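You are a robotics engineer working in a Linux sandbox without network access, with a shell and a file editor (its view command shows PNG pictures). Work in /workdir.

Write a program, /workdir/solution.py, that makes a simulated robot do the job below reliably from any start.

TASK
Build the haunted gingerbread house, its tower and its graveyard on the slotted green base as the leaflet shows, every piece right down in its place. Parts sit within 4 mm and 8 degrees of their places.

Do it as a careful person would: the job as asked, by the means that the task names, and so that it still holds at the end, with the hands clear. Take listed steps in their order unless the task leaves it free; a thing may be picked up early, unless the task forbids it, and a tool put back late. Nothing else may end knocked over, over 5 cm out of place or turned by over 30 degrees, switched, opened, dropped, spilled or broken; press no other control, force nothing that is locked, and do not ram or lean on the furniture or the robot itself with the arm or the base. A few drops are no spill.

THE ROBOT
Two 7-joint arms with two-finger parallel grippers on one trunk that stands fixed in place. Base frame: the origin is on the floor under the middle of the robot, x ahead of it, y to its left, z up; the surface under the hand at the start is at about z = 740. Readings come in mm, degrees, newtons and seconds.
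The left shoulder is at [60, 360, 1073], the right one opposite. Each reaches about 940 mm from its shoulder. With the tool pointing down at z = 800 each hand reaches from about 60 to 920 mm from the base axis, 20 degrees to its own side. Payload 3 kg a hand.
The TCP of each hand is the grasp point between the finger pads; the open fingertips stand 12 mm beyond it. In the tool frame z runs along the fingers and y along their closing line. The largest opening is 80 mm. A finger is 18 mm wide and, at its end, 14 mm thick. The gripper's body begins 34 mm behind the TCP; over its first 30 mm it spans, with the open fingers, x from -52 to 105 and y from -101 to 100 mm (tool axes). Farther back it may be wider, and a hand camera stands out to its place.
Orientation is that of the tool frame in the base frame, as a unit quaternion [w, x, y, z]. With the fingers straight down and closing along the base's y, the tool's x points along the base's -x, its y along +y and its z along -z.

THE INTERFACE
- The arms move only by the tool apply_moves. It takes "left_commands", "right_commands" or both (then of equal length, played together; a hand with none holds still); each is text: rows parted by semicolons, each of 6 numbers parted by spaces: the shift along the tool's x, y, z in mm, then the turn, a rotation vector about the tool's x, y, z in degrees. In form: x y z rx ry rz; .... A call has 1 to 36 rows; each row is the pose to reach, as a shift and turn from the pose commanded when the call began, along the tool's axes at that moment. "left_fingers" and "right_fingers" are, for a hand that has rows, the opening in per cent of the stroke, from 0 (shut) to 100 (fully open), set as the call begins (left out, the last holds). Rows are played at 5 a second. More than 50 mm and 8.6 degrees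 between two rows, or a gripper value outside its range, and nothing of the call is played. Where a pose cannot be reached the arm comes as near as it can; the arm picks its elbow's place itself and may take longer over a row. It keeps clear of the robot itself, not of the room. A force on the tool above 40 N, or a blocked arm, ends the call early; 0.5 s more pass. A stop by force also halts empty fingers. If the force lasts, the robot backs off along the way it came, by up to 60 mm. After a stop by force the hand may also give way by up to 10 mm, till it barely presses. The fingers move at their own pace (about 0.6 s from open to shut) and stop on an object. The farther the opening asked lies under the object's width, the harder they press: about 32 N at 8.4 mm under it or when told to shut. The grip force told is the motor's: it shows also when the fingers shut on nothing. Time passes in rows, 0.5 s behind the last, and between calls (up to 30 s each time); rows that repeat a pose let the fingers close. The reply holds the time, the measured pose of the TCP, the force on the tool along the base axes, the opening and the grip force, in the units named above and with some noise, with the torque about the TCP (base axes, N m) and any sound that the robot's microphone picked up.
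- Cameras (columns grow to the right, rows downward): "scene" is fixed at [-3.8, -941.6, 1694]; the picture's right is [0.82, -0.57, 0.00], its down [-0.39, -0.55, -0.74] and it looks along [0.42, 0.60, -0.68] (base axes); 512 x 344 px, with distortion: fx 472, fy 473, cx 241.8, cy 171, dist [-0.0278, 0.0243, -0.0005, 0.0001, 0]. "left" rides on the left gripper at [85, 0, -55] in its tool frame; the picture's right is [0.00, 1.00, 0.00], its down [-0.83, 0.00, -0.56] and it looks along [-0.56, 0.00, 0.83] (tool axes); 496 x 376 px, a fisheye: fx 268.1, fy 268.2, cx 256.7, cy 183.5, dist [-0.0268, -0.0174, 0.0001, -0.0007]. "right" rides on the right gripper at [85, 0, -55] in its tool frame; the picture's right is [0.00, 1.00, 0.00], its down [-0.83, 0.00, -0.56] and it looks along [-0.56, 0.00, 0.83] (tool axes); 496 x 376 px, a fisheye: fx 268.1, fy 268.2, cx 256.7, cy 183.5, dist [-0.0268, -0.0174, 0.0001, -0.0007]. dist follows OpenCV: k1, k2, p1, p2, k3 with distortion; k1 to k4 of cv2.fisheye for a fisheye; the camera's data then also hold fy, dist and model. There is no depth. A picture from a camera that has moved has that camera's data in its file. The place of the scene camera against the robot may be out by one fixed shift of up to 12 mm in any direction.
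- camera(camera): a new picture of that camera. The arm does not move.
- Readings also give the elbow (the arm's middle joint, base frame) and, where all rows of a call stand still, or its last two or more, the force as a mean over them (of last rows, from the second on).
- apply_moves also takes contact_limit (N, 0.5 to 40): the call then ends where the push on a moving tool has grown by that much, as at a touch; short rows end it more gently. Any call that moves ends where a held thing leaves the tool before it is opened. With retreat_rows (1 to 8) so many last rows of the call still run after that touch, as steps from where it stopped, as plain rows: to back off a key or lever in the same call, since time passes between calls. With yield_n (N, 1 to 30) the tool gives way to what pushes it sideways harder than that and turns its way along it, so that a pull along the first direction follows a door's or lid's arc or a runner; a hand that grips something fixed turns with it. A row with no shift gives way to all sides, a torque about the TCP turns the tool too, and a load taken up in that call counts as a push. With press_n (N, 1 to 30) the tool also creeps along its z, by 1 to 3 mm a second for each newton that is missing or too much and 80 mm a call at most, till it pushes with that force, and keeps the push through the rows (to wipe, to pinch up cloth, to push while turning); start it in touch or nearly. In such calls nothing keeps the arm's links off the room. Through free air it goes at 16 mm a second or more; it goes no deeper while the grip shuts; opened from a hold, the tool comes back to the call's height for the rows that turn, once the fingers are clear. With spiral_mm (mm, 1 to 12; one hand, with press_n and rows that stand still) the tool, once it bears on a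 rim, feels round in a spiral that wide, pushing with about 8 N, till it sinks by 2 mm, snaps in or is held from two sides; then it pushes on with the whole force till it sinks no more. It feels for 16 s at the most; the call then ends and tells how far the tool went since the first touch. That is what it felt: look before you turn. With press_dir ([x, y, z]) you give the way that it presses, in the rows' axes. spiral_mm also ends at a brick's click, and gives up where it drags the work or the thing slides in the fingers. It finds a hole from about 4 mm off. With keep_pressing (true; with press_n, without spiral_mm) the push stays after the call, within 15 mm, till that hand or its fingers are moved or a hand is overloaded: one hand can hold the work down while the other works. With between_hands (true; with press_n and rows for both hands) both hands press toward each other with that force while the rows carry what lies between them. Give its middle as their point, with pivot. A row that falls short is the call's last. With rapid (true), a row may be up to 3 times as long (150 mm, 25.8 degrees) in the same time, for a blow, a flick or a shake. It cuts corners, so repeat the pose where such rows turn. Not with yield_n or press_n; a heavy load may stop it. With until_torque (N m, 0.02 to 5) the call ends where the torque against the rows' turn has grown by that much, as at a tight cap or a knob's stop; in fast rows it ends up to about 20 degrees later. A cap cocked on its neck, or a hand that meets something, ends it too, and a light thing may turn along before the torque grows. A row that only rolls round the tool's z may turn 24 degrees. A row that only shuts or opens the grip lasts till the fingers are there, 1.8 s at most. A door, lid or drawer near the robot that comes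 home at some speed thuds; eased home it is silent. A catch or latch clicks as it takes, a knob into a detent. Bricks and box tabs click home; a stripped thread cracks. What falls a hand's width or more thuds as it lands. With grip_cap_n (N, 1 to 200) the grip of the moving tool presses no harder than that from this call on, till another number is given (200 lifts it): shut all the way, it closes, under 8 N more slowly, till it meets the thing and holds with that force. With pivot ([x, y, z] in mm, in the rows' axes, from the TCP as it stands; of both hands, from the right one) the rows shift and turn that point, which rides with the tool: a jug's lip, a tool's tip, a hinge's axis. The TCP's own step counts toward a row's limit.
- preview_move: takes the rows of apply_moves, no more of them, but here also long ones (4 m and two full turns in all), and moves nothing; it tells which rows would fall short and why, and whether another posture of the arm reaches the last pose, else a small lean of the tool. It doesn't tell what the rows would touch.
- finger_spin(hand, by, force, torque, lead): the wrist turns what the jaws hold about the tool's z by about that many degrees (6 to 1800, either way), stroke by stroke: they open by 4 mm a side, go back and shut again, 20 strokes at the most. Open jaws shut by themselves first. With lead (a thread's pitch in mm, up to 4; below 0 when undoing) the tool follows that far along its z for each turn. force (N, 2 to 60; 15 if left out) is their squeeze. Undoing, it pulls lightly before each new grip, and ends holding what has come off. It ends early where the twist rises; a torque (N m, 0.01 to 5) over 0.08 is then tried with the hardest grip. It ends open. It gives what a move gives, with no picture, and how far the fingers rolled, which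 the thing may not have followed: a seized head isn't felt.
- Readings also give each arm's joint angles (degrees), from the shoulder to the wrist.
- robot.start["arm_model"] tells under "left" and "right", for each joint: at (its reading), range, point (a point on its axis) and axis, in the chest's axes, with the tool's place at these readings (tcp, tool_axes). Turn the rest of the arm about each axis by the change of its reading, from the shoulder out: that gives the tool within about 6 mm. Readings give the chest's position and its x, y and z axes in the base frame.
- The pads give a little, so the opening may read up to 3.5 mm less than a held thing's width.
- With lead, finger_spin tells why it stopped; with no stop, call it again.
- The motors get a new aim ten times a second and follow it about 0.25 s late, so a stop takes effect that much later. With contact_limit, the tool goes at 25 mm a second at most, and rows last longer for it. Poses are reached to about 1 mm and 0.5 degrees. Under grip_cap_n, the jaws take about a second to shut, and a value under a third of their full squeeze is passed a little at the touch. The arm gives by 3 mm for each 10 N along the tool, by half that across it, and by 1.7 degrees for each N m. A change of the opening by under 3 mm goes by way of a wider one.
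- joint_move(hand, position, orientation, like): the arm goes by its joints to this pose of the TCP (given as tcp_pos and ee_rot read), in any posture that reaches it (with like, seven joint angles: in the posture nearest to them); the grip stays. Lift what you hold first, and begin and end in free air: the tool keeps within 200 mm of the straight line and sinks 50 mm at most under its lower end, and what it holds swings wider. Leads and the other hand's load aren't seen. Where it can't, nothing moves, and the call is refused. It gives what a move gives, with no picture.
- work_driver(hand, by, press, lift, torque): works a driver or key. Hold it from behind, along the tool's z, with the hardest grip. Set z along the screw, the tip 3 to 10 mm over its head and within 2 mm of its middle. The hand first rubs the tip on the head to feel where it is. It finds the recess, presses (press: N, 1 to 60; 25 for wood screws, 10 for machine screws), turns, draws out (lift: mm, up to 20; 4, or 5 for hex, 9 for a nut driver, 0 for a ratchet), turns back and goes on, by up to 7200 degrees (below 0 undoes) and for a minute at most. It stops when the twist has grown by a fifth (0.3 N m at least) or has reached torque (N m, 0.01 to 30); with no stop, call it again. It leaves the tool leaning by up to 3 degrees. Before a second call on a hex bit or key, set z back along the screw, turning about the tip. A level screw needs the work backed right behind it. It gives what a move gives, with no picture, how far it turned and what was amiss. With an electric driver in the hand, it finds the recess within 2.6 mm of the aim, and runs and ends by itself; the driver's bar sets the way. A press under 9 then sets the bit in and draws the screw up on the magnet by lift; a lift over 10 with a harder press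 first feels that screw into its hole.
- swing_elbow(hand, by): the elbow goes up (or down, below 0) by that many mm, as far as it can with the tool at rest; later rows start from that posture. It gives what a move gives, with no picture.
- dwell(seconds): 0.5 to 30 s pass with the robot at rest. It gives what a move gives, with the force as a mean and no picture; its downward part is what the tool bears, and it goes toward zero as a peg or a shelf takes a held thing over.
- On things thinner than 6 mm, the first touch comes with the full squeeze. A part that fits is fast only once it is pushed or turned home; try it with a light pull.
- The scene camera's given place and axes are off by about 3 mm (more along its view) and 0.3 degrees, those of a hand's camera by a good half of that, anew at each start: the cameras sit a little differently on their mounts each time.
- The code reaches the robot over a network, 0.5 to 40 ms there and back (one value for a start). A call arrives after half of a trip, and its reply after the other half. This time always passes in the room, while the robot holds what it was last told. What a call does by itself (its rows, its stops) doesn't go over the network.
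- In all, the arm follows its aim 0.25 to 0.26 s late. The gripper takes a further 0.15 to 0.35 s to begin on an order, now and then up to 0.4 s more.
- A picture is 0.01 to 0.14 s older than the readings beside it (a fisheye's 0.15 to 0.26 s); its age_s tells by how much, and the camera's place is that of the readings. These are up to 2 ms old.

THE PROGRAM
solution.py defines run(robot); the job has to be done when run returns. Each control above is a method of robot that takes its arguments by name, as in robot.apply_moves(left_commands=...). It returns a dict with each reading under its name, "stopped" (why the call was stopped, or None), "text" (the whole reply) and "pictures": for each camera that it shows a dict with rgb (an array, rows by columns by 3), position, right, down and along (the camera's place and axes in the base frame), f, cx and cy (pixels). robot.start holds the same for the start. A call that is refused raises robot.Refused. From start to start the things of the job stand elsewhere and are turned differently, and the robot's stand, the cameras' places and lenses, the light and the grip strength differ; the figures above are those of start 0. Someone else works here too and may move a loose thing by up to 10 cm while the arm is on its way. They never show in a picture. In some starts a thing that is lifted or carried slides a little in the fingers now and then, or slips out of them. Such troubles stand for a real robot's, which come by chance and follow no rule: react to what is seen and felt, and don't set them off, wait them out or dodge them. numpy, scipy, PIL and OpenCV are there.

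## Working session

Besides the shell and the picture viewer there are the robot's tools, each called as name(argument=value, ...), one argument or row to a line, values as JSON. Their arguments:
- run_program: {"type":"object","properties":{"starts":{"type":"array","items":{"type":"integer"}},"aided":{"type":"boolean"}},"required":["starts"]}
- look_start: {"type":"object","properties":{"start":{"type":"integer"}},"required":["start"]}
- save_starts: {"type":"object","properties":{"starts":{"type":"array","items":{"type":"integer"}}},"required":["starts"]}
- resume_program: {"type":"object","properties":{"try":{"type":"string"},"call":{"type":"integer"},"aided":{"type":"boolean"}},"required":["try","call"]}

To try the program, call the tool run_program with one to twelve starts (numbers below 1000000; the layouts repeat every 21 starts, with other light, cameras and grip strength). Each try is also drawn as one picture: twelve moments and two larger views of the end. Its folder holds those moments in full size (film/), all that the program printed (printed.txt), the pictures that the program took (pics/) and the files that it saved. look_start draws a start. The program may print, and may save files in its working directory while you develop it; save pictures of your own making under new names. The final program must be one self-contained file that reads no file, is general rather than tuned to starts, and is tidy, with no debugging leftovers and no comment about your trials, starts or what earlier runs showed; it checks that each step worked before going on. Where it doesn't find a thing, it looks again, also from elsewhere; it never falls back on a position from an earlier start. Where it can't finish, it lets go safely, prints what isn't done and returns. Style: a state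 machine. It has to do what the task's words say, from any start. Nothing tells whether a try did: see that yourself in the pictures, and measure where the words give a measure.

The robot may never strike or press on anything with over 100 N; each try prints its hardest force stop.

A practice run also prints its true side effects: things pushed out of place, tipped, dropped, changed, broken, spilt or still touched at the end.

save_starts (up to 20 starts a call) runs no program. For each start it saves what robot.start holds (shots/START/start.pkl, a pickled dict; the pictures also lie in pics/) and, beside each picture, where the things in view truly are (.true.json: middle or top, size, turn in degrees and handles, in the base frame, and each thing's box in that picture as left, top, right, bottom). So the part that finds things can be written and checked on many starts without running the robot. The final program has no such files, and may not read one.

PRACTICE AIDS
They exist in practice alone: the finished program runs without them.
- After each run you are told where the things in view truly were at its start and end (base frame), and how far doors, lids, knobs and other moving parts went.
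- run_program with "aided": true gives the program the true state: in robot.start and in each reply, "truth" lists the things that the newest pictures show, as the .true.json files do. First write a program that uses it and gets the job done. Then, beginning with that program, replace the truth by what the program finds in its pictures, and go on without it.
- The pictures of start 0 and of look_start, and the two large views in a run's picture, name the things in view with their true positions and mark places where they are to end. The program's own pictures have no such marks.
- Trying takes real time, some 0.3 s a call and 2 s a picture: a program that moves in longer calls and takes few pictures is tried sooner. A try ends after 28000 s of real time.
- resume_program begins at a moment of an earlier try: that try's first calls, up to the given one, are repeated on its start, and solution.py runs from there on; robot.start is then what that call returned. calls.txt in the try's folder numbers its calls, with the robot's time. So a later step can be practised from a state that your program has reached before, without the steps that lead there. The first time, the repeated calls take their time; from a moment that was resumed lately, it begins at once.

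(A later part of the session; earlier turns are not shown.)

```bash
cd /workdir/dev; cat src/70_search.py
```

```text
# ----------------------------------------------------------------------------------------------
# Finding things in the pictures
# ----------------------------------------------------------------------------------------------

MAP_STEP = 4.0
MAP = np.stack(np.meshgrid(np.arange(250, 1200, MAP_STEP), np.arange(-800, 700, MAP_STEP), [0], indexing="ij"), -1)[:, :, 0]
MARKED = 0.1
# Steps (x, y and a turn) over the table, to the next poses on the level, and to the next poses at any tilt.
SWEEP = np.array(list(product(range(-2, 3), range(-2, 3), [0], [0], [0])), float)
TIPPING = np.array(list(product((0, -1, 1), repeat=5)), float)
SLIDING = TIPPING[~TIPPING[:, 2:4].any(1)]
# Tilts to all sides, and steps from one fit to where a better one may be.
ROCKING = np.pad(np.vstack([[0, 0], circle(1, 36)]), ((0, 0), (2, 1)))
HOPS = np.vstack([np.diag([5, 5, 14, 14, 12]), -np.diag([5, 5, 14, 14, 12]), np.outer([90, 180, 270], (0, 0, 0, 0, 1))])


@cache
def telling_spots(shape, count):
    """Spots of equal area, spread over the shape's telling faces."""
    spots = shape.spots
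    if shape.radius > 100:
        spots = spots[(spots["colour"] != PALE) & (spots["normal"] @ (0, -0.3, 1) > 0.5)]
    total = np.cumsum(spots["area"])
    spots = spots[np.searchsorted(total, (np.arange(count) + 0.5) / count * total[-1])]
    spots["area"] = total[-1] / count
    return spots


def moved(poses, pivot, steps):
    """Each pose after each step, the turn being about the pivot in its own frame."""
    pivots = carry(poses, pivot[None])[:, None, 0]
    result = np.tile(np.eye(4), (len(poses), len(steps), 1, 1))
    result[..., :3, :3] = Rotation.from_rotvec(steps[:, 2:], degrees=True).as_matrix() @ poses[:, None, :3, :3]
    result[..., :3, 3] = pivots + steps[:, :3] * (1, 1, 0) - result[..., :3, :3] @ pivot
    return result


@cache
def tumbles(kind):
    """Turns that spread evenly over all the ways in which a part of this kind may lie."""
    rolls = [0] if kind.sides == ROUND else range(0, 360 // kind.sides, 30)
    return np.array([turn(z=heading) @ turn(x=tilt) @ turn(z=roll)
                     for heading, tilt, roll in product(range(0, 360, 30), range(0, 181, 30), rolls) if tilt % 180 or not roll])


def read_marks(views, kind, pose, others):
    """The turn about the part's own axis that best lays its marks where the views show them, how much
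    of them then shows, and what share that is of those in sight."""
    if kind.marks is None:
        return np.eye(4), 0.0, 0.0
    angles = np.arange(-180 / kind.faces, 180 / kind.faces, 1.5) if kind.faces < kind.sides else np.zeros(1)
    shown, seen = mark_shares(views, kind, pose @ np.array([turn(z=angle) for angle in angles]), others)
    best = np.argmax(shown - 1e-4 * np.abs(angles))
    share = shown[best] / (seen[best] + 0.5)
    return turn(z=angles[best]), shown[best] * (share > MARKED), share


def is_flipped(views, kind, pose, others):
    """Whether the views show a part the other way up than at this pose."""
    if kind.flip is None:
        return False
    as_it_is, flipped = (judge(views, kind.shape, each, others).edges + read_marks(views, kind, each, others)[2]
                         for each in (pose, pose @ kind.flip))
    return flipped > as_it_is + 0.1


class Lie(Enum):
    SEATED = auto()
    LOOSE = auto()
    PROPPED = auto()


@dataclass
class Sighting:
    """A pose, how the part lies there, and what the views say of it: their verdict, how well the part's
    colours fill it, and what read_marks tells."""
    pose: np.ndarray
    lie: Lie
    verdict: Verdict
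    fill: float
    spin: np.ndarray = None
    faced: float = 0.0
    marked: float = 0.0

    @property
    def worth(self):
        worth = self.verdict.edges + 0.4 * (self.fill - self.verdict.around) + 0.5 * self.marked
        worth += 0.08 * (self.lie is Lie.SEATED and self.pose[2, 2] > 0.998) - 0.07 * (self.lie is Lie.PROPPED)
        return worth * self.verdict.seen / (self.verdict.seen + 50)


class Search:
    """The search for one thing: first for patches of its colours that nothing known explains, then
    for the poses that cover most of such a patch, which are then fitted and judged by their edges."""

    def __init__(self, views, world, thing):
        self.views, self.world, self.thing, self.shape = views, world, thing, thing.shape
        self.others = world.seen(thing)
        self.spots = telling_spots(self.shape, 200 if self.shape.radius > 100 else 70)
        self.pivot = self.spots["at"].mean(0)
        self.size = np.sqrt(np.mean(dot(self.spots["at"] - self.pivot, self.spots["at"] - self.pivot)))
        explained = [other for other in self.others if other is not world.bench and not (other is world.base and thing.kind)]
        screens = screens_of(explained)
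        if thing.kind and not thing.seated:
            screens += [(PATH, world.base.pose), (BRINK, world.bench.pose)]
        self.fields = [view.field * view.bare(screens) for view in views]
        self.clues = [{colour: (self.chance(view, colour) - 0.35) * field for colour in np.unique(self.spots["colour"])}
                      for view, field in zip(views, self.fields)]

    def chance(self, view, colour):
        """How likely each pixel is to show this colour of the thing; a panel's windows, door and icing count as biscuit."""
        if colour in (PALE, STONE):
            chances = view.chances(colour) * np.maximum(view.relief, 1 - view.bare(screens_of([self.world.bench])))
            return chances * self.off_rims(view) if colour == STONE and self.thing.fallen else chances
        if colour == BISCUIT and self.thing.kind.sides == 2:
            decked = np.max([view.chances(each) for each in (BISCUIT, YELLOW, PURPLE)], axis=0)
            return cv2.morphologyEx(decked, cv2.MORPH_CLOSE, np.ones((7, 7)))
        return view.chances(colour)

    def off_rims(self, view):
        """A picture that is one except along the rims of the mat and the racks, where mixed colours look pale."""
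        clear = np.ones(view.rgb.shape[:2], np.float32)
        for solid in BENCH.solids:
            corners = carry(self.world.bench.pose, solid.edges["at"][np.abs(solid.edges["along"][:, 2]) < 0.5])
            ways = 5 * solid.edges["along"][np.abs(solid.edges["along"][:, 2]) < 0.5] @ self.world.bench.pose[:3, :3].T
            lines = view.pixels(np.stack([corners - ways, corners + ways], 1))[dot(unit(corners - view.eye), view.pose[:3, 2]) > 0.5]
            cv2.polylines(clear, list(np.rint(lines).astype(np.int32)), False, 0.3, 4)
        return clear

    def resting(self, poses):
        """The poses at the height at which the thing would rest."""
        if self.thing.kind:
            return self.world.laid_down(self.shape, poses)
        poses[..., 2, 3] = self.thing.level
        return poses

    def seeds(self, count, near=()):
        """The middles of the likeliest patches on a map of the table; those near these poses are likelier."""
        points = MAP.copy()
        if self.thing.kind:
            points[..., 2] = self.world.floor(points) + 0.9 * self.size
        else:
            points[..., 2] = self.thing.level + self.pivot[2]
        colours = [colour for colour in self.clues[0] if (self.spots["colour"] == colour).mean() > 0.15]
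        sums = np.zeros((1 + len(colours), *MAP.shape[:2]), np.float32)
        for view, field, clues in zip(self.views, self.fields, self.clues):
            pixels, pictures = view.pixels(points), [field] + [np.abs(clues[colour] + 0.35 * field) for colour in colours]
            sums += view.scale(points) * np.array([sample(picture, pixels) for picture in pictures])
        shares = [cv2.GaussianBlur((total / (sums[0] + 0.5)) ** 1.5, (0, 0), 0.4 * self.size / MAP_STEP) for total in sums[1:]]
        share = np.prod(shares, axis=0) ** (1 / len(shares))
        if self.thing.kind:
            ways = np.rint(circle(1.5 * self.shape.radius / MAP_STEP, 16)[:8]).astype(int)
            share -= 0.8 * np.max([np.minimum(np.roll(share, way, (0, 1)), np.roll(share, -way, (0, 1))) for way in ways], axis=0)
            share *= TABLE_TOP.outside(carry(inverse(self.world.bench.pose), points)) < 0
        for pose in near:
            share *= 1 + np.exp(-(np.linalg.norm(points - pose[:3, 3], axis=-1) / 150) ** 2)
        found = []
        while len(found) < count and share.max() > 0.05:
            cell = np.unravel_index(share.argmax(), share.shape)
            found.append(points[cell])
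            share[np.linalg.norm(points - points[cell], axis=-1) < 1.5 * self.size] = 0
        return found

    def cover(self, poses, chosen):
        """For each pose, the clues that the thing would cover in the chosen views, and its area there."""
        at, normals = carry(poses, self.spots["at"]), self.spots["normal"] @ np.swapaxes(poses[..., :3, :3], -1, -2)
        total, area = np.zeros((2, *poses.shape[:-2]))
        for number in chosen:
            view, sight = self.views[number], self.views[number].eye - at
            pixels = view.pixels(at)
            sizes = np.maximum(0, np.einsum("...i,...i", sight, normals)) * np.einsum("...i,...i", sight, sight) ** -1.5
            for colour, clue in self.clues[number].items():
                which = self.spots["colour"] == colour
                total += dot(sample(clue, pixels[..., which, :]), sizes[..., which])
            area += dot(sample(self.fields[number], pixels), sizes)
        return total, area

    def best_views(self, place, count=5):
        """The numbers of the views that show most of what is at this place."""
        points = place + self.size * np.vstack([np.zeros(3), np.eye(3), -np.eye(3)[:2]])
        worths = np.array([sample(field, view.pixels(points)).mean() * view.scale(place)
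                           for view, field in zip(self.views, self.fields)])
        return [number for number in np.argsort(-worths)[:count] if worths[number] > 0.15]

    def stands(self):
        """The ways in which the thing may stand or lie, by its tilt. The bench and the leaflet face the robot."""
        kind = self.thing.kind
        if kind:
            spans = [(tilt, 0, 360 if tilt % 180 else 360 / kind.sides) for tilt in kind.rests]
        else:
            spans = [(0, 0, 360) if self.thing is self.world.base else (0, -130, -49)]
        return [np.array([turn(z=heading) @ turn(x=tilt) for heading in np.arange(*span, 20)]) for tilt, *span in spans]

    def rough_poses(self, seed, stands, chosen, resting, nudges):
        """The resting poses near the seed that cover most, each unlike the others."""
        poses, steps, step = shift(*seed) @ stands @ shift(*-self.pivot), SWEEP, 0.45 * self.size
        rounds = ((6, 1), (4, 0.5), (3, 0.25), (3, 0.12)) if nudges is SLIDING else ((16, 1), (10, 0.5), (8, 0.4), (6, 0.25), (6, 0.12))
        for keep, share in rounds:
            trials = resting(moved(poses, self.pivot, steps * (step, step, 20, 20, 20) * share))
            totals = self.cover(trials, chosen)[0]
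            ranked, poses, steps = trials[np.arange(len(trials)), totals.argmax(1)][np.argsort(-totals.max(1))], [], nudges
            for pose in ranked:
                if len(poses) < keep and all(apart(pose, other)[1] > 35 for other in poses):
                    poses.append(pose)
            poses = np.array(poses)
        return poses

    def props(self, seed):
        """Ways to lay poses down at any tilt: on the table, mat, racks and base, and also on the parts near the seed."""
        points = np.concatenate([self.shape.corners, self.shape.skin[::len(self.shape.skin) // 90]])
        near = [other for other in self.others if other.kind
                and np.linalg.norm((other.middle - seed)[:2]) < 0.6 * (other.shape.radius + self.shape.radius)]
        return [partial(laid_on, Terrain([self.world.bench, self.world.base] + props).heights, points)
                for props in [[]] + [near] * bool(near)]

    def settled(self, pose, resting):
        """The pose after the part has tipped as far as it would."""
        for tilt in (6, 6, 3, 3, 1.5, 1.5, 0.7, 0.3):
            trials = resting(moved(pose[None], self.pivot, tilt * ROCKING)[0])
            pose = trials[carry(trials, self.pivot[None])[:, 0, 2].argmin()]
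        return pose

    def sighting(self, pose, lie, chosen):
        """The pose fitted to the chosen views, and what they say of it."""
        views, kind = [self.views[number] for number in chosen], self.thing.kind
        turning = 0.001 if kind and kind.sides == ROUND else 1
        if not kind:
            guess, reaches = level_guess(self.thing, pose), (16, 10, 6, 3, 2)
        elif lie is Lie.SEATED:
            guess, reaches = Guess(self.thing, pose, pose, (0.8, 0.8, 0.3, 1, 0.5, 30 * turning / kind.shape.radius)), (3, 2, 1.5)
        elif lie is Lie.PROPPED:
            guess, reaches = level_guess(self.thing, pose, 8, 4, 10, 20), (6, 5, 3.5, 2.5, 2)
        else:
            upright = kind.peg and abs(pose[2, 2]) > 0.998
            up, tilt = (0.4, 0.3) if upright or self.thing.fallen else (2, 4)
            guess, reaches = level_guess(self.thing, pose, 8, up, tilt, 20 * (turning if upright else 1)), (5, 3.5, 2.5, 2)
        fit(views, [guess], self.others, reaches)
        pose = guess.pose
        if kind and is_flipped(views, kind, pose, self.others):
            pose, lie = pose @ kind.flip, Lie.LOOSE if lie is Lie.SEATED else lie
        total, area = self.cover(pose, chosen)
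        found = Sighting(pose, lie, judge(views, self.shape, pose, self.others), total / (0.65 * area + 1e-12))
        if kind:
            found.spin, found.faced, found.marked = read_marks(views, kind, pose, self.others)
        if kind and lie is not Lie.SEATED:
            sunk = max(0, self.resting(pose)[2, 3] - pose[2, 3])
            found.pose, found.verdict.edges = shift(z=min(sunk, 2)) @ pose, found.verdict.edges - 0.05 * max(0, sunk - 2)
        return found

    def sightings(self, seed):
        kind, chosen = self.thing.kind, self.best_views(seed, 5 if self.thing.kind else 8)
        if not chosen:
            return []
        trials = [(pose, Lie.LOOSE) for stands in self.stands()
                  for pose in self.rough_poses(seed, stands, chosen, self.resting, SLIDING)]
        if kind:
            sockets = [pose for pose in map(self.world.goal, self.world.sockets(self.thing))
                       if np.linalg.norm((pose[:3, 3] - seed)[:2]) < 25]
            trials += [(pose, Lie.SEATED) for socket in sockets for pose in kind.seatings(socket)]
        if self.thing.fallen:
            trials += [(pose, Lie.PROPPED) for resting in self.props(seed)
                       for pose in self.rough_poses(seed, tumbles(kind), chosen[:3], resting, TIPPING)]
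        return [self.sighting(pose, lie, chosen) for pose, lie in trials]

    def near(self, poses, seated):
        """The best of the sightings that begin at these poses."""
        lies = [Lie.SEATED] if seated else [Lie.LOOSE] + [Lie.PROPPED] * self.thing.fallen
        return max((self.sighting(pose, lie, range(len(self.views))) for pose, lie in product(poses, lies)),
                   key=lambda found: found.worth)

    def polished(self, found):
        """The best sighting that hops from this one lead to, with the part at rest if the views allow."""
        middle = carry(found.pose, self.pivot)
        chosen, props = self.best_views(middle), self.props(middle)
        for _ in range(4):
            hops = HOPS if found.lie is Lie.PROPPED else HOPS[~HOPS[:, 2:4].any(1)]
            trials = [(pose, found.lie) for pose in moved(found.pose[None], self.pivot, hops)[0]]
            trials += [(self.settled(found.pose, resting), Lie.LOOSE) for resting in props] + [(found.pose, Lie.PROPPED)]
            best = max((self.sighting(pose, lie, chosen) for pose, lie in trials), key=lambda each: each.worth)
            if best.worth < found.worth + 0.01:
                break
            found = best
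        return found

    def best(self, seeds, poses=()):
        """The best sighting near the seeds or at these poses."""
        found = [each for seed in seeds for each in self.sightings(seed)]
        found += [self.sighting(pose, Lie.LOOSE, self.best_views(carry(pose, self.pivot))) for pose in poses]
        found.sort(key=lambda each: -each.worth)
        if self.thing.fallen:
            found += [self.polished(each) for each in found[:3] if each.lie is not Lie.SEATED]
        return max(found, key=lambda each: each.worth, default=None)
```

```bash
cd /workdir/dev; cat src/80_eyes.py
```

```text
# ----------------------------------------------------------------------------------------------
# Looking
# ----------------------------------------------------------------------------------------------

# The right hand's stops for a survey, in the bench's frame (x, y, z, heading); the left's are their mirror images.
SURVEY_STOPS = ((90, -130, 255, -10), (420, -110, 255, 15), (300, 20, 255, 0), (130, 0, 200, 80), (-40, 0, 180, -50))
# Poses of a camera that looks at the origin from one unit away.
OUTLOOKS = np.array([turn(z=heading) @ turn(x=-90 - rise) @ shift(z=-1) @ turn(z=roll)
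                     for heading, rise, roll in product(range(0, 360, 20), (22, 38, 55, 75), (180, 135, 225, 90, 270))])
SEARCH_ORDER = ("roof", "spire", "wide drum", "slim drum", "chimney", "pumpkin", "window gable", "door gable",
                "side wall", "tree", "fence", "gravestone", "ghost")
LIKELY, CLEAR = 0.45, 0.35


class Eyes:
    """Takes pictures with the hands' cameras and keeps the world in step with them."""

    def __init__(self, body):
        self.body, self.world = body, body.world
        self.cameras, self.calibrated = {hand: Camera() for hand in HANDS}, False

    def grippers(self, *hands):
        return [(gripper_shape(round(self.body.gap(hand))), self.body.tool(hand)) for hand in hands]

    def look(self, *hands):
        """New views, one from each of these hands, brought into line with the base and the bench."""
        body = self.body
        body.rest()
        pictures = [body.robot.camera(camera=hand)["pictures"][hand] for hand in hands]
        body.drifts.update({hand: np.eye(4) for hand in hands})
        body.place_loads()
        views = [View(picture, self.cameras[hand], self.grippers(*HANDS)) for hand, picture in zip(hands, pictures)]
        if self.calibrated:
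            self.align(views, [self.world.base, self.world.bench], (4.5, 3, 2, 1.5))
        return views

    def align(self, views, grounds, reaches, across=0.6, heading=0.15):
        """Fits new views and these grounds to each other, and notes the drifts of the hands that took them."""
        guesses = [level_guess(ground, ground.pose, across, heading=heading) for ground in grounds]
        fit(views, guesses, self.world.seen(), reaches, drifting=True)
        for guess in guesses:
            self.world.put_ground(guess.thing, guess.pose)
        for hand, view in product(HANDS, views):
            if view.camera is self.cameras[hand]:
                self.body.drifts[hand] = view.given @ view.drift @ inverse(view.given)
        for view in views:
            view.grippers = self.grippers(*HANDS)
        self.body.place_loads()

    def lens(self, hand):
        return self.body.tool(hand) @ LENS

    def outlook(self, hand, spots, distances, others, taken):
        """The cost and the posture of this hand's best view of these spots (places and normals) past the
        other things. It is to look along none of the lines of sight already taken."""
        body, arm, (at, normals) = self.body, self.body.arms[hand], spots
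        lenses = np.tile(OUTLOOKS, (len(distances), 1, 1, 1))
        lenses[..., :3, 3] = at.mean(0) + lenses[..., :3, 3] * np.reshape(distances, (-1, 1, 1))
        lenses = lenses.reshape(-1, 4, 4)
        tools = lenses @ inverse(LENS)
        joints, costs = arm.solve(tools)
        costs += (angle_between(tools[:, :3, 2], -UP) / 60) ** 2 + np.linalg.norm(lenses[:, :3, 3] - at.mean(0), axis=1) / 90
        costs += np.linalg.norm((joints - body.joints(hand)) * JOINT_WEIGHTS, axis=1) / 120
        costs += sum(5 * (lenses[:, :3, 2] @ sight).clip(-1 if body.loads[OTHER[hand]] else 0, 1) ** 2 for sight in taken)
        balls = body.balls(OTHER[hand]) if body.loads[OTHER[hand]] else body.arms[OTHER[hand]].trunk
        screens = screens_of(others) + (self.grippers(OTHER[hand]) if body.loads[OTHER[hand]] else [])
        live = np.nonzero(np.isfinite(costs))[0]
        live = live[body.room_along(hand, joints[live], body.terrain(), balls, (STROKE, 40)) > 14]
        eyes, which = np.unique(lenses[live, :3, 3].round(), axis=0, return_inverse=True)
        shown = np.array([dot(unit(eye - at), normals).clip(0, 0.6) @ in_sight(eye, at, screens) for eye in eyes])
        if not shown.any():
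            return np.inf, None
        costs = costs[live] + 6 * (1 - shown[which.ravel()] / shown.max())
        return costs.min(), joints[live[costs.argmin()]]

    def move_to_see(self, hands, thing, taken=(), distances=(170, 240, 330), spots=None):
        """Brings the best placed of these hands to where its camera sees the thing, or these spots of it,
        well. Returns that hand, or None."""
        spots = telling_spots(thing.shape, 40) if spots is None else spots
        spots = carry(thing.pose, spots["at"]), spots["normal"] @ thing.pose[:3, :3].T
        outlooks = {hand: self.outlook(hand, spots, distances, self.world.seen(thing), taken) for hand in hands}
        hand = min(hands, key=lambda hand: outlooks[hand][0])
        if outlooks[hand][1] is None:
            return None
        try:
            self.body.travel(hand, outlooks[hand][1], STROKE if self.body.gap(hand) < STROKE - 5 else None)
        except Setback as setback:
            print(f"looking: {setback}")
            return None
        return hand

    def look_closely(self, thing, views=(), **options):
        """A close view of the thing, if one can be had, from a side that these views do not show it from."""
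        taken = [unit(thing.middle - view.eye) for view in views]
        hand = self.move_to_see(HANDS, thing, taken, **options)
        return self.look(hand) if hand else []

    def find_ground(self, thing, views, seeds=1):
        """Searches the views for the base, the bench or the leaflet. Returns whether it was found."""
        search = Search(views, self.world, thing)
        found = search.best(search.seeds(seeds))
        if found is None or found.worth < CLEAR:
            return False
        if thing.pose is None or thing is self.world.leaflet:
            thing.pose = found.pose
        else:
            self.world.put_ground(thing, found.pose)
        return True

    def shows(self, ground, views):
        verdict = judge(views, ground.shape, ground.pose, self.world.seen(ground))
        return verdict.edges > 0.55 or verdict.seen < 150

    def follow_ground(self, ground, views):
        """Fits new views to the base or the bench alone, searching for it if it has moved. Returns whether they show it."""
        self.align(views, [ground], (2, 1.5))
        if not self.shows(ground, views):
            self.align(views, [ground], (12, 8, 5, 3, 1.5), 10, 4)
        if not self.shows(ground, views) and self.find_ground(ground, views):
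            self.align(views, [ground], (4.5, 3, 2, 1.5), 3, 1)
        return self.shows(ground, views)

    def calibrate(self, views):
        """Fits the base, the bench, the cameras' mounts and the views' drifts together."""
        world = self.world
        guesses = [level_guess(ground, ground.pose) for ground in (world.base, world.bench)]
        fit(views, guesses, world.seen(), (6, 4, 3, 2, 1.5), True, list(self.cameras.values()))
        for guess in guesses:
            world.put_ground(guess.thing, guess.pose)
        self.calibrated = True

    def first_sight(self):
        """Finds the base and the bench roughly, from where the hands are or else from above the table."""
        world, body = self.world, self.body
        views = self.look(*HANDS)
        for ahead, aside in ((0, 0), (150, 100), (150, -150)):
            if all(thing.pose is not None or self.find_ground(thing, views) for thing in (world.base, world.bench)):
                return
            for hand, arm in body.arms.items():
                above = shift(430 + ahead, (1 + aside / 360) * arm.shoulder[1] / 1.5, 1120) @ DOWN
                body.travel(hand, arm.solve(above[None])[0][0])
                views += self.look(hand)
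        raise Setback("the base or its mat is not to be seen")

    def survey_views(self, aside):
        """Views of the whole bench, from stops that are moved aside by so much."""
        views = []
        for hand, side in zip(HANDS, (-1, 1)):
            stops = [shift(side * (x + aside), y - abs(aside), z) @ turn(z=90 + side * heading) for x, y, z, heading in SURVEY_STOPS]
            postures, strains = self.body.arms[hand].solve(self.world.bench.pose @ np.array(stops) @ DOWN)
            for joints in postures[np.isfinite(strains)]:
                self.body.travel(hand, joints, STROKE if self.body.gap(hand) < STROKE - 5 else None)
                views += self.look(hand)
            self.body.park(hand)
        return views

    def take(self, part, found):
        """Notes a sighting. The heading that marks gave before stays, unless this sighting shows them as well."""
        part.pose, part.seated, part.doubt = found.pose, found.lie is Lie.SEATED, int(found.lie is not Lie.SEATED)
        if found.faced >= min(part.faced, WELL_FACED):
            part.pose, part.faced = found.pose @ found.spin, found.faced

    def confirm(self, part, views, at_least=0):
        """Fits the part to the views near where it was. Returns whether they show it there, or else less of its
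        outline than they would have to at least (pixels) for that to be told."""
        found = Search(views, self.world, part).near(part.kind.seatings(part.pose) if part.seated else [part.pose], part.seated)
        if found.worth > LIKELY:
            self.take(part, found)
        return found.worth > LIKELY or found.verdict.seen < at_least

    def search(self, part, views, seeds=None):
        """Searches the views for the part, all over or near the seeds, and where it was. Returns whether it was found."""
        last = [] if part.pose is None else [part.pose]
        part.pose, part.seated, part.faced = None, False, 0.0
        search = Search(views, self.world, part)
        seeds = search.seeds(5 if part.name == "ghost" or part.fallen else 3, last) if seeds is None else seeds
        found = search.best(seeds, last)
        if found is not None and found.worth > LIKELY:
            self.take(part, found)
        return part.pose is not None

    def make_sure(self, part, views):
        """Takes close views of a part that a search has found, until they agree with the search."""
        close = []
        for _ in range(4):
            before = part.pose
            close += self.look_closely(part, close)
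            if not self.search(part, views + close, None if part.name == "ghost" else [part.middle]):
                if not self.search(part, views + close):
                    return
            same = np.linalg.norm(carry(before, part.shape.middle) - part.middle) < 6
            if same and angle_between(before[:3, 2], part.pose[:3, 2]) < 12:
                break
        self.find_face(part, close)

    def find_face(self, part, views):
        """Looks at a part that has one face from where that face may be, until it is seen well."""
        views = list(views)
        for _ in range(4):
            if part.kind.faces > 1 or part.faced > WELL_FACED:
                return
            close = self.look_closely(part, views[-1:] * (not part.faced), spots=part.kind.marks)
            views, part.faced = views + close, 0.0
            if not close or not self.confirm(part, views):
                return

    def survey(self, aside):
        """Looks the whole bench over and finds the parts that are not in their places yet."""
        world = self.world
        if world.bench.pose is None or world.base.pose is None:
            self.first_sight()
        views = self.survey_views(aside)
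        if not (self.find_ground(world.base, views) and self.find_ground(world.bench, views)):
            raise Setback("the base or its mat is not to be seen")
        self.calibrate(views)
        self.find_ground(world.leaflet, views, 3)
        spare = sorted(world.spare_parts(), key=lambda part: SEARCH_ORDER.index(part.name))
        for part in spare:
            racks = [socket for socket in world.sockets(part) if socket.on == "bench" and socket.kind == part.name]
            if part.pose is None and part.kind.sides == 2 and racks:
                part.pose, part.seated = world.goal(racks[0]), True
        doubted = [part for part in spare if part.pose is None
                   or not (self.confirm(part, views) or (part.seated and self.confirm(part, self.look_closely(part))))]
        for part in doubted:
            part.pose = None
        for part in [part for part in doubted if self.search(part, views)]:
            self.make_sure(part, views)
        for part in doubted:
            part.fallen |= part.pose is None

    def find_again(self, part):
        """Looks for a part around where it was last known to be. Returns whether it was found."""
        views = []
        for _ in range(2):
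            views += self.look_closely(part, views, distances=(300,))
        last = part.pose
        for ground in (self.world.bench, self.world.base):
            if not self.shows(ground, views):
                self.follow_ground(ground, views)
        if views and self.search(part, views):
            self.make_sure(part, views)
        return part.pose is not None and part.pose is not last

    def measure_load(self, hand, views):
        """Fits the part in this hand to the views. Returns whether they show it there."""
        part, in_tool = self.body.loads[hand]
        tool, others, best = self.body.tool(hand), self.world.seen(part), (0, None)
        frame, cocking = tool @ shift(z=PAD_Z), 0.25 if self.body.gap(hand) < 10 else 1.2
        for reach, x, z, swing in [(2, 0, 0, 0), *product([4], (0, -5, 5), (0, 5), (0, -12, 12))]:
            first = frame @ shift(x, 0, z) @ turn(y=swing) @ inverse(frame) @ tool @ in_tool
            loose = 1 if x or z or swing else 0.4
            guess = Guess(part, first, frame, (3 * loose, 0.6, 3 * loose, cocking, 8 * loose, cocking))
            fit(views, [guess], others, np.linspace(reach, 1.5, 4))
            edges = judge(views, part.shape, guess.pose, others).edges - 0.1 * (loose - 0.4)
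            best = max(best, (edges, guess.pose), key=lambda found: found[0])
            if best[0] > 0.75:
                break
        if best[0] < CLEAR:
            return False
        part.pose = best[1] @ part.kind.flip if is_flipped(views, part.kind, best[1], others) else best[1]
        spin, faced, _ = read_marks(views, part.kind, part.pose, others)
        if part.kind.faces > 1 and faced > min(part.faced, WELL_FACED):
            part.pose, part.faced = part.pose @ spin, faced
        self.body.loads[hand] = part, inverse(tool) @ part.pose
        return True

    def measure_seat(self, part, goal, views, distance=3.0, lean=4.0):
        """Fits a part that should be seated at the goal, from further sides if these views do not show it
        sitting right. Returns whether it does sit right, or None if it is not to be seen there."""
        views = list(views)
        for more in (True, True, False):
            search = Search(views, self.world, part)
            found = search.near(part.kind.seatings(goal), True)
            raised = search.near([shift(z=rise) @ goal for rise in (5, PEG)], True)
            found = raised if raised.worth > found.worth + 0.1 else found
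            right = np.linalg.norm(carry(found.pose, part.shape.middle) - carry(goal, part.shape.middle)) < distance
            right &= angle_between(found.pose[:3, 2], UP) < lean
            close = [] if (right and found.worth > 0.6) or not more else self.look_closely(part, views[-2:])
            if not close:
                break
            views += close
        if found.worth < LIKELY:
            return None
        self.take(part, found)
        return right
```

```bash
cd /workdir; ls; ls tries 2>/dev/null | tail -20; cat dev/hooks.py; cat dev/dg.sh
```

```text
dev
pics
runs
shots
solution.py
start0
import time, pickle, resource, builtins, traceback
_T0=time.time(); _LOG=[]; _B=[None]; _LAST=[None]; _F=open('dbg.txt','w')
def _p(*a): builtins.print(*a,file=_F,flush=True)
def print(*a): _p('!!',*a); builtins.print(*a)
def _r(a,n=1): return np.round(np.asarray(a,float),n).tolist()
def _tw(a,b):
    d=inverse(a)@b; return _r(np.r_[d[:3,3],rotation_vector(d[:3,:3])])
def _wrap(cls,name,after):
    f=getattr(cls,name)
    def g(self,*a,**k):
        r=f(self,*a,**k); after(self,r,*a,**k); return r
    setattr(cls,name,g)
def _state(name):
    f=getattr(Builder,name)
    def g(self):
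        c=time.process_time(); _B[0]=self
        try:
            r=f(self); _snap(self,r)
            if _STOP and _STOP(self,name,r): return State.DONE
            return r
        finally:
            l=self.leg
            _p(f"[{self.body.reading['clock']:.0f}s c{_N[0]} p{_N[1]} cpu{time.process_time()-c:.1f}] {name}"+(f" {l.part.name} {l.hand} cost {l.cost:.1f} w{l.width:.0f} lean {angle_between((l.part.pose@l.grasp)[:3,2],-UP):.0f} -> {l.place.on} {l.place.kind} step {l.place.step}" if l and name=='plan' and l.part.pose is not None else ''))
            w=self.world
            _LOG.append((name,_N[0],_N[1],[(t.pose,t.seated,t.faced,t.doubt) for t in [w.base,w.bench,w.leaflet]+w.parts],[w.parts.index(p.part) if p.part else None for p in w.places],{h:(c.mount,c.tints) for h,c in self.eyes.cameras.items()} if name=='survey' else None))
            pickle.dump((_LOG,_V),open('log.pkl','wb'))
    setattr(Builder,name,g)
for _n in State:
    if _n is not State.DONE: _state(_n.name.lower())
_N=[0,0]; _V=[]; _RESUME=None; _STOP=None
class _Robot:
    def __init__(s,r): s.r=r; s.start=r.start; s.Refused=r.Refused
    def __getattr__(s,n):
        def g(**k):
            _N[0]+=1; _N[1]+=n=='camera'
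            r=getattr(s.r,n)(**k)
            if n=='apply_moves' and (r['stopped'] or 'press_n' in k):
                h='left' if 'left_commands' in k else 'right'
                _p('      stop:',str(r['stopped'])[:70],'F',r[h+'_contact_force'],'spiral' if 'spiral_mm' in k else 'press' if 'press_n' in k else '',[v for q,v in r.items() if 'first touch' in q])
            if n=='apply_moves': _LAST[0]=k,r['text']
            snd=[(q,v) for q,v in r.items() if 'sound' in q or 'heard' in q]
            if snd: _p('      sound',snd)
            return r
        return g
def _look(self,r,*hands):
    b=self.body; w=self.world
    for h,v in zip(hands,r): _V.append((h,[(b.gap(x),b.tool(x)) for x in HANDS],[t.pose for t in [w.base,w.bench,w.leaflet]+w.parts],self.cameras[h].mount,{x:(w.parts.index(l[0]),l[1]) for x,l in b.loads.items() if l},v.drift))
_wrap(Eyes,'look',_look)
_judge=judge; _last=[None,True]
def judge(views,shape,pose,others):
    v=_judge(views,shape,pose,others)
    if _last[0] is None or _last[1] or v.edges>_last[0].edges: _last[0]=v
    return v
_found=[None]
_wrap(Search,'near',lambda s,r,*a:_found.__setitem__(0,r) if _found[0] is None or r.worth>_found[0].worth else None)
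_wrap(Search,'best',lambda s,r,*a:_found.__setitem__(0,r))
def _moved(cls,name,get):
    f=getattr(cls,name)
    def g(self,*a,**k):
        _found[0]=None; _last[:]=None,name!='measure_load'
        t=get(self,*a); p=None if t.pose is None else t.pose.copy(); r=f(self,*a,**k); q=t.pose; v=_found[0].verdict if _found[0] else _last[0]
        _p(f"    {name} {t.name} p{_N[1]}",r,_tw(p,q) if p is not None and q is not None and name!='search' else None if q is None else (_r(q[:3,3]),round(angle_between(q[:3,2],UP)),t.seated),f"e{v.edges:.2f} n{v.seen:.0f}" if v else '',f"w{_found[0].worth:.2f}" if _found[0] else '', f'faced {t.faced:.1f}' if t.faced else '')
        return r
    setattr(cls,name,g)
for _n in ('follow_ground','confirm','search','measure_seat','find_ground'): _moved(Eyes,_n,lambda s,t,*a:t)
_moved(Eyes,'measure_load',lambda s,h,*a:s.body.loads[h][0])
def _short(self,r,hand,poses,*a,**k):
    if r=='the arm fell short': _p('      SHORT',_LAST[0][0],'\n',_LAST[0][1])
_wrap(Body,'play',_short)
_lg=Builder.let_go
def _let_go(self,o,*a):
    h=self.leg.hand
    if self.leg.place.part is None and self.leg.place.pose is not None: _p('    release',_tw(self.goal(),self.leg.part.pose),'F',self.body.reading[h+'_contact_force'],'gap',self.body.gap(h),'lean %.0f'%angle_between(self.body.tool(h)[:3,2],-UP))
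    _lg(self,o,*a)
Builder.let_go=_let_go
def run(robot):
    try:
        if _RESUME:
            b,st,n=_load(_RESUME[0],_RESUME[1],_Robot(robot),*_RESUME[2:]); _N[0]=n[0]; b.body.reading=robot.start
            def first(): del b.survey; return State[st]
            b.survey=first; b.run()
        else: Builder(_Robot(robot)).run()
    except Exception: _p(traceback.format_exc()); raise
    w=_B[0].world
    _p('final',[(p.name,_r(p.middle,0)) for p in w.parts if p.pose is not None])
    print('sim %.0f s, real %.0f s, cpu %.0f s, mem %.0f MB'%(_B[0].body.reading['clock'],time.time()-_T0,time.process_time(),resource.getrusage(0).ru_maxrss/1000))
import io, zlib
_FIXED={**{('k',n):k for n,k in KINDS.items()},**{('s',n):k.shape for n,k in KINDS.items()},('b',0):BASE,('b',1):BENCH,('b',2):LEAFLET}
_IDS={id(v):k for k,v in _FIXED.items()}
class _Pk(pickle.Pickler):
    def persistent_id(s,o): return 'robot' if isinstance(o,_Robot) else _IDS.get(id(o))
def _snap(b,state):
    r=b.body.reading; b.body.reading={k:v for k,v in r.items() if k not in('pictures','arm_model')}
    f=io.BytesIO()
    class P(_Pk):
        def reducer_override(s,o):
            if type(o).__name__ in _CLASSES and type(o) is globals()[type(o).__name__]: return (_new,(type(o).__name__,),o.__dict__)
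            return NotImplemented
        def persistent_id(s,o): return 'new' if o is _new else _Pk.persistent_id(s,o)
    P(f).dump((b,state.name,list(_N))); b.body.reading=r
    with open('snaps.pkl','ab') as g: pickle.dump((_N[0],state.name,zlib.compress(f.getvalue())),g)
_CLASSES=('Builder','World','Body','Eyes','Camera','Arm','Thing','Place',"Leg","Aim")
def _new(n): return object.__new__(globals()[n])
def _load(folder,call,robot=None,state=None):
    g=open(f'/workdir/runs/{folder}/snaps.pkl','rb')
    while True:
        c,s,z=pickle.load(g)
        if c==call and state in (None,s): break
    class U(pickle.Unpickler):
        def persistent_load(s,k): return robot if k=='robot' else _new if k=='new' else _FIXED[tuple(k)]
    return U(io.BytesIO(zlib.decompress(z))).load()
#!/bin/bash
# dg.sh folder from_time to_time : condensed log
awk -v a=$2 -v b=$3 '{buf=buf $0 "\n"} /^\[[0-9]+s/{t=substr($1,2)+0; if(t>=a&&t<=b) printf "%s",buf; buf=""}' /workdir/runs/$1/dbg.txt | grep -v "follow_ground .* True\|stop: stopped in row . (.* hand): the force on the tool changed\|\] lift\|find_ground .* True" | sed 's/-0\.0,/0,/g; s/ 0\.0,/ 0,/g; s/, /,/g; s/^ *//; s/ cpu[0-9.]*//; s/stopped in row/row/' | cut -c1-${4:-135}
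```

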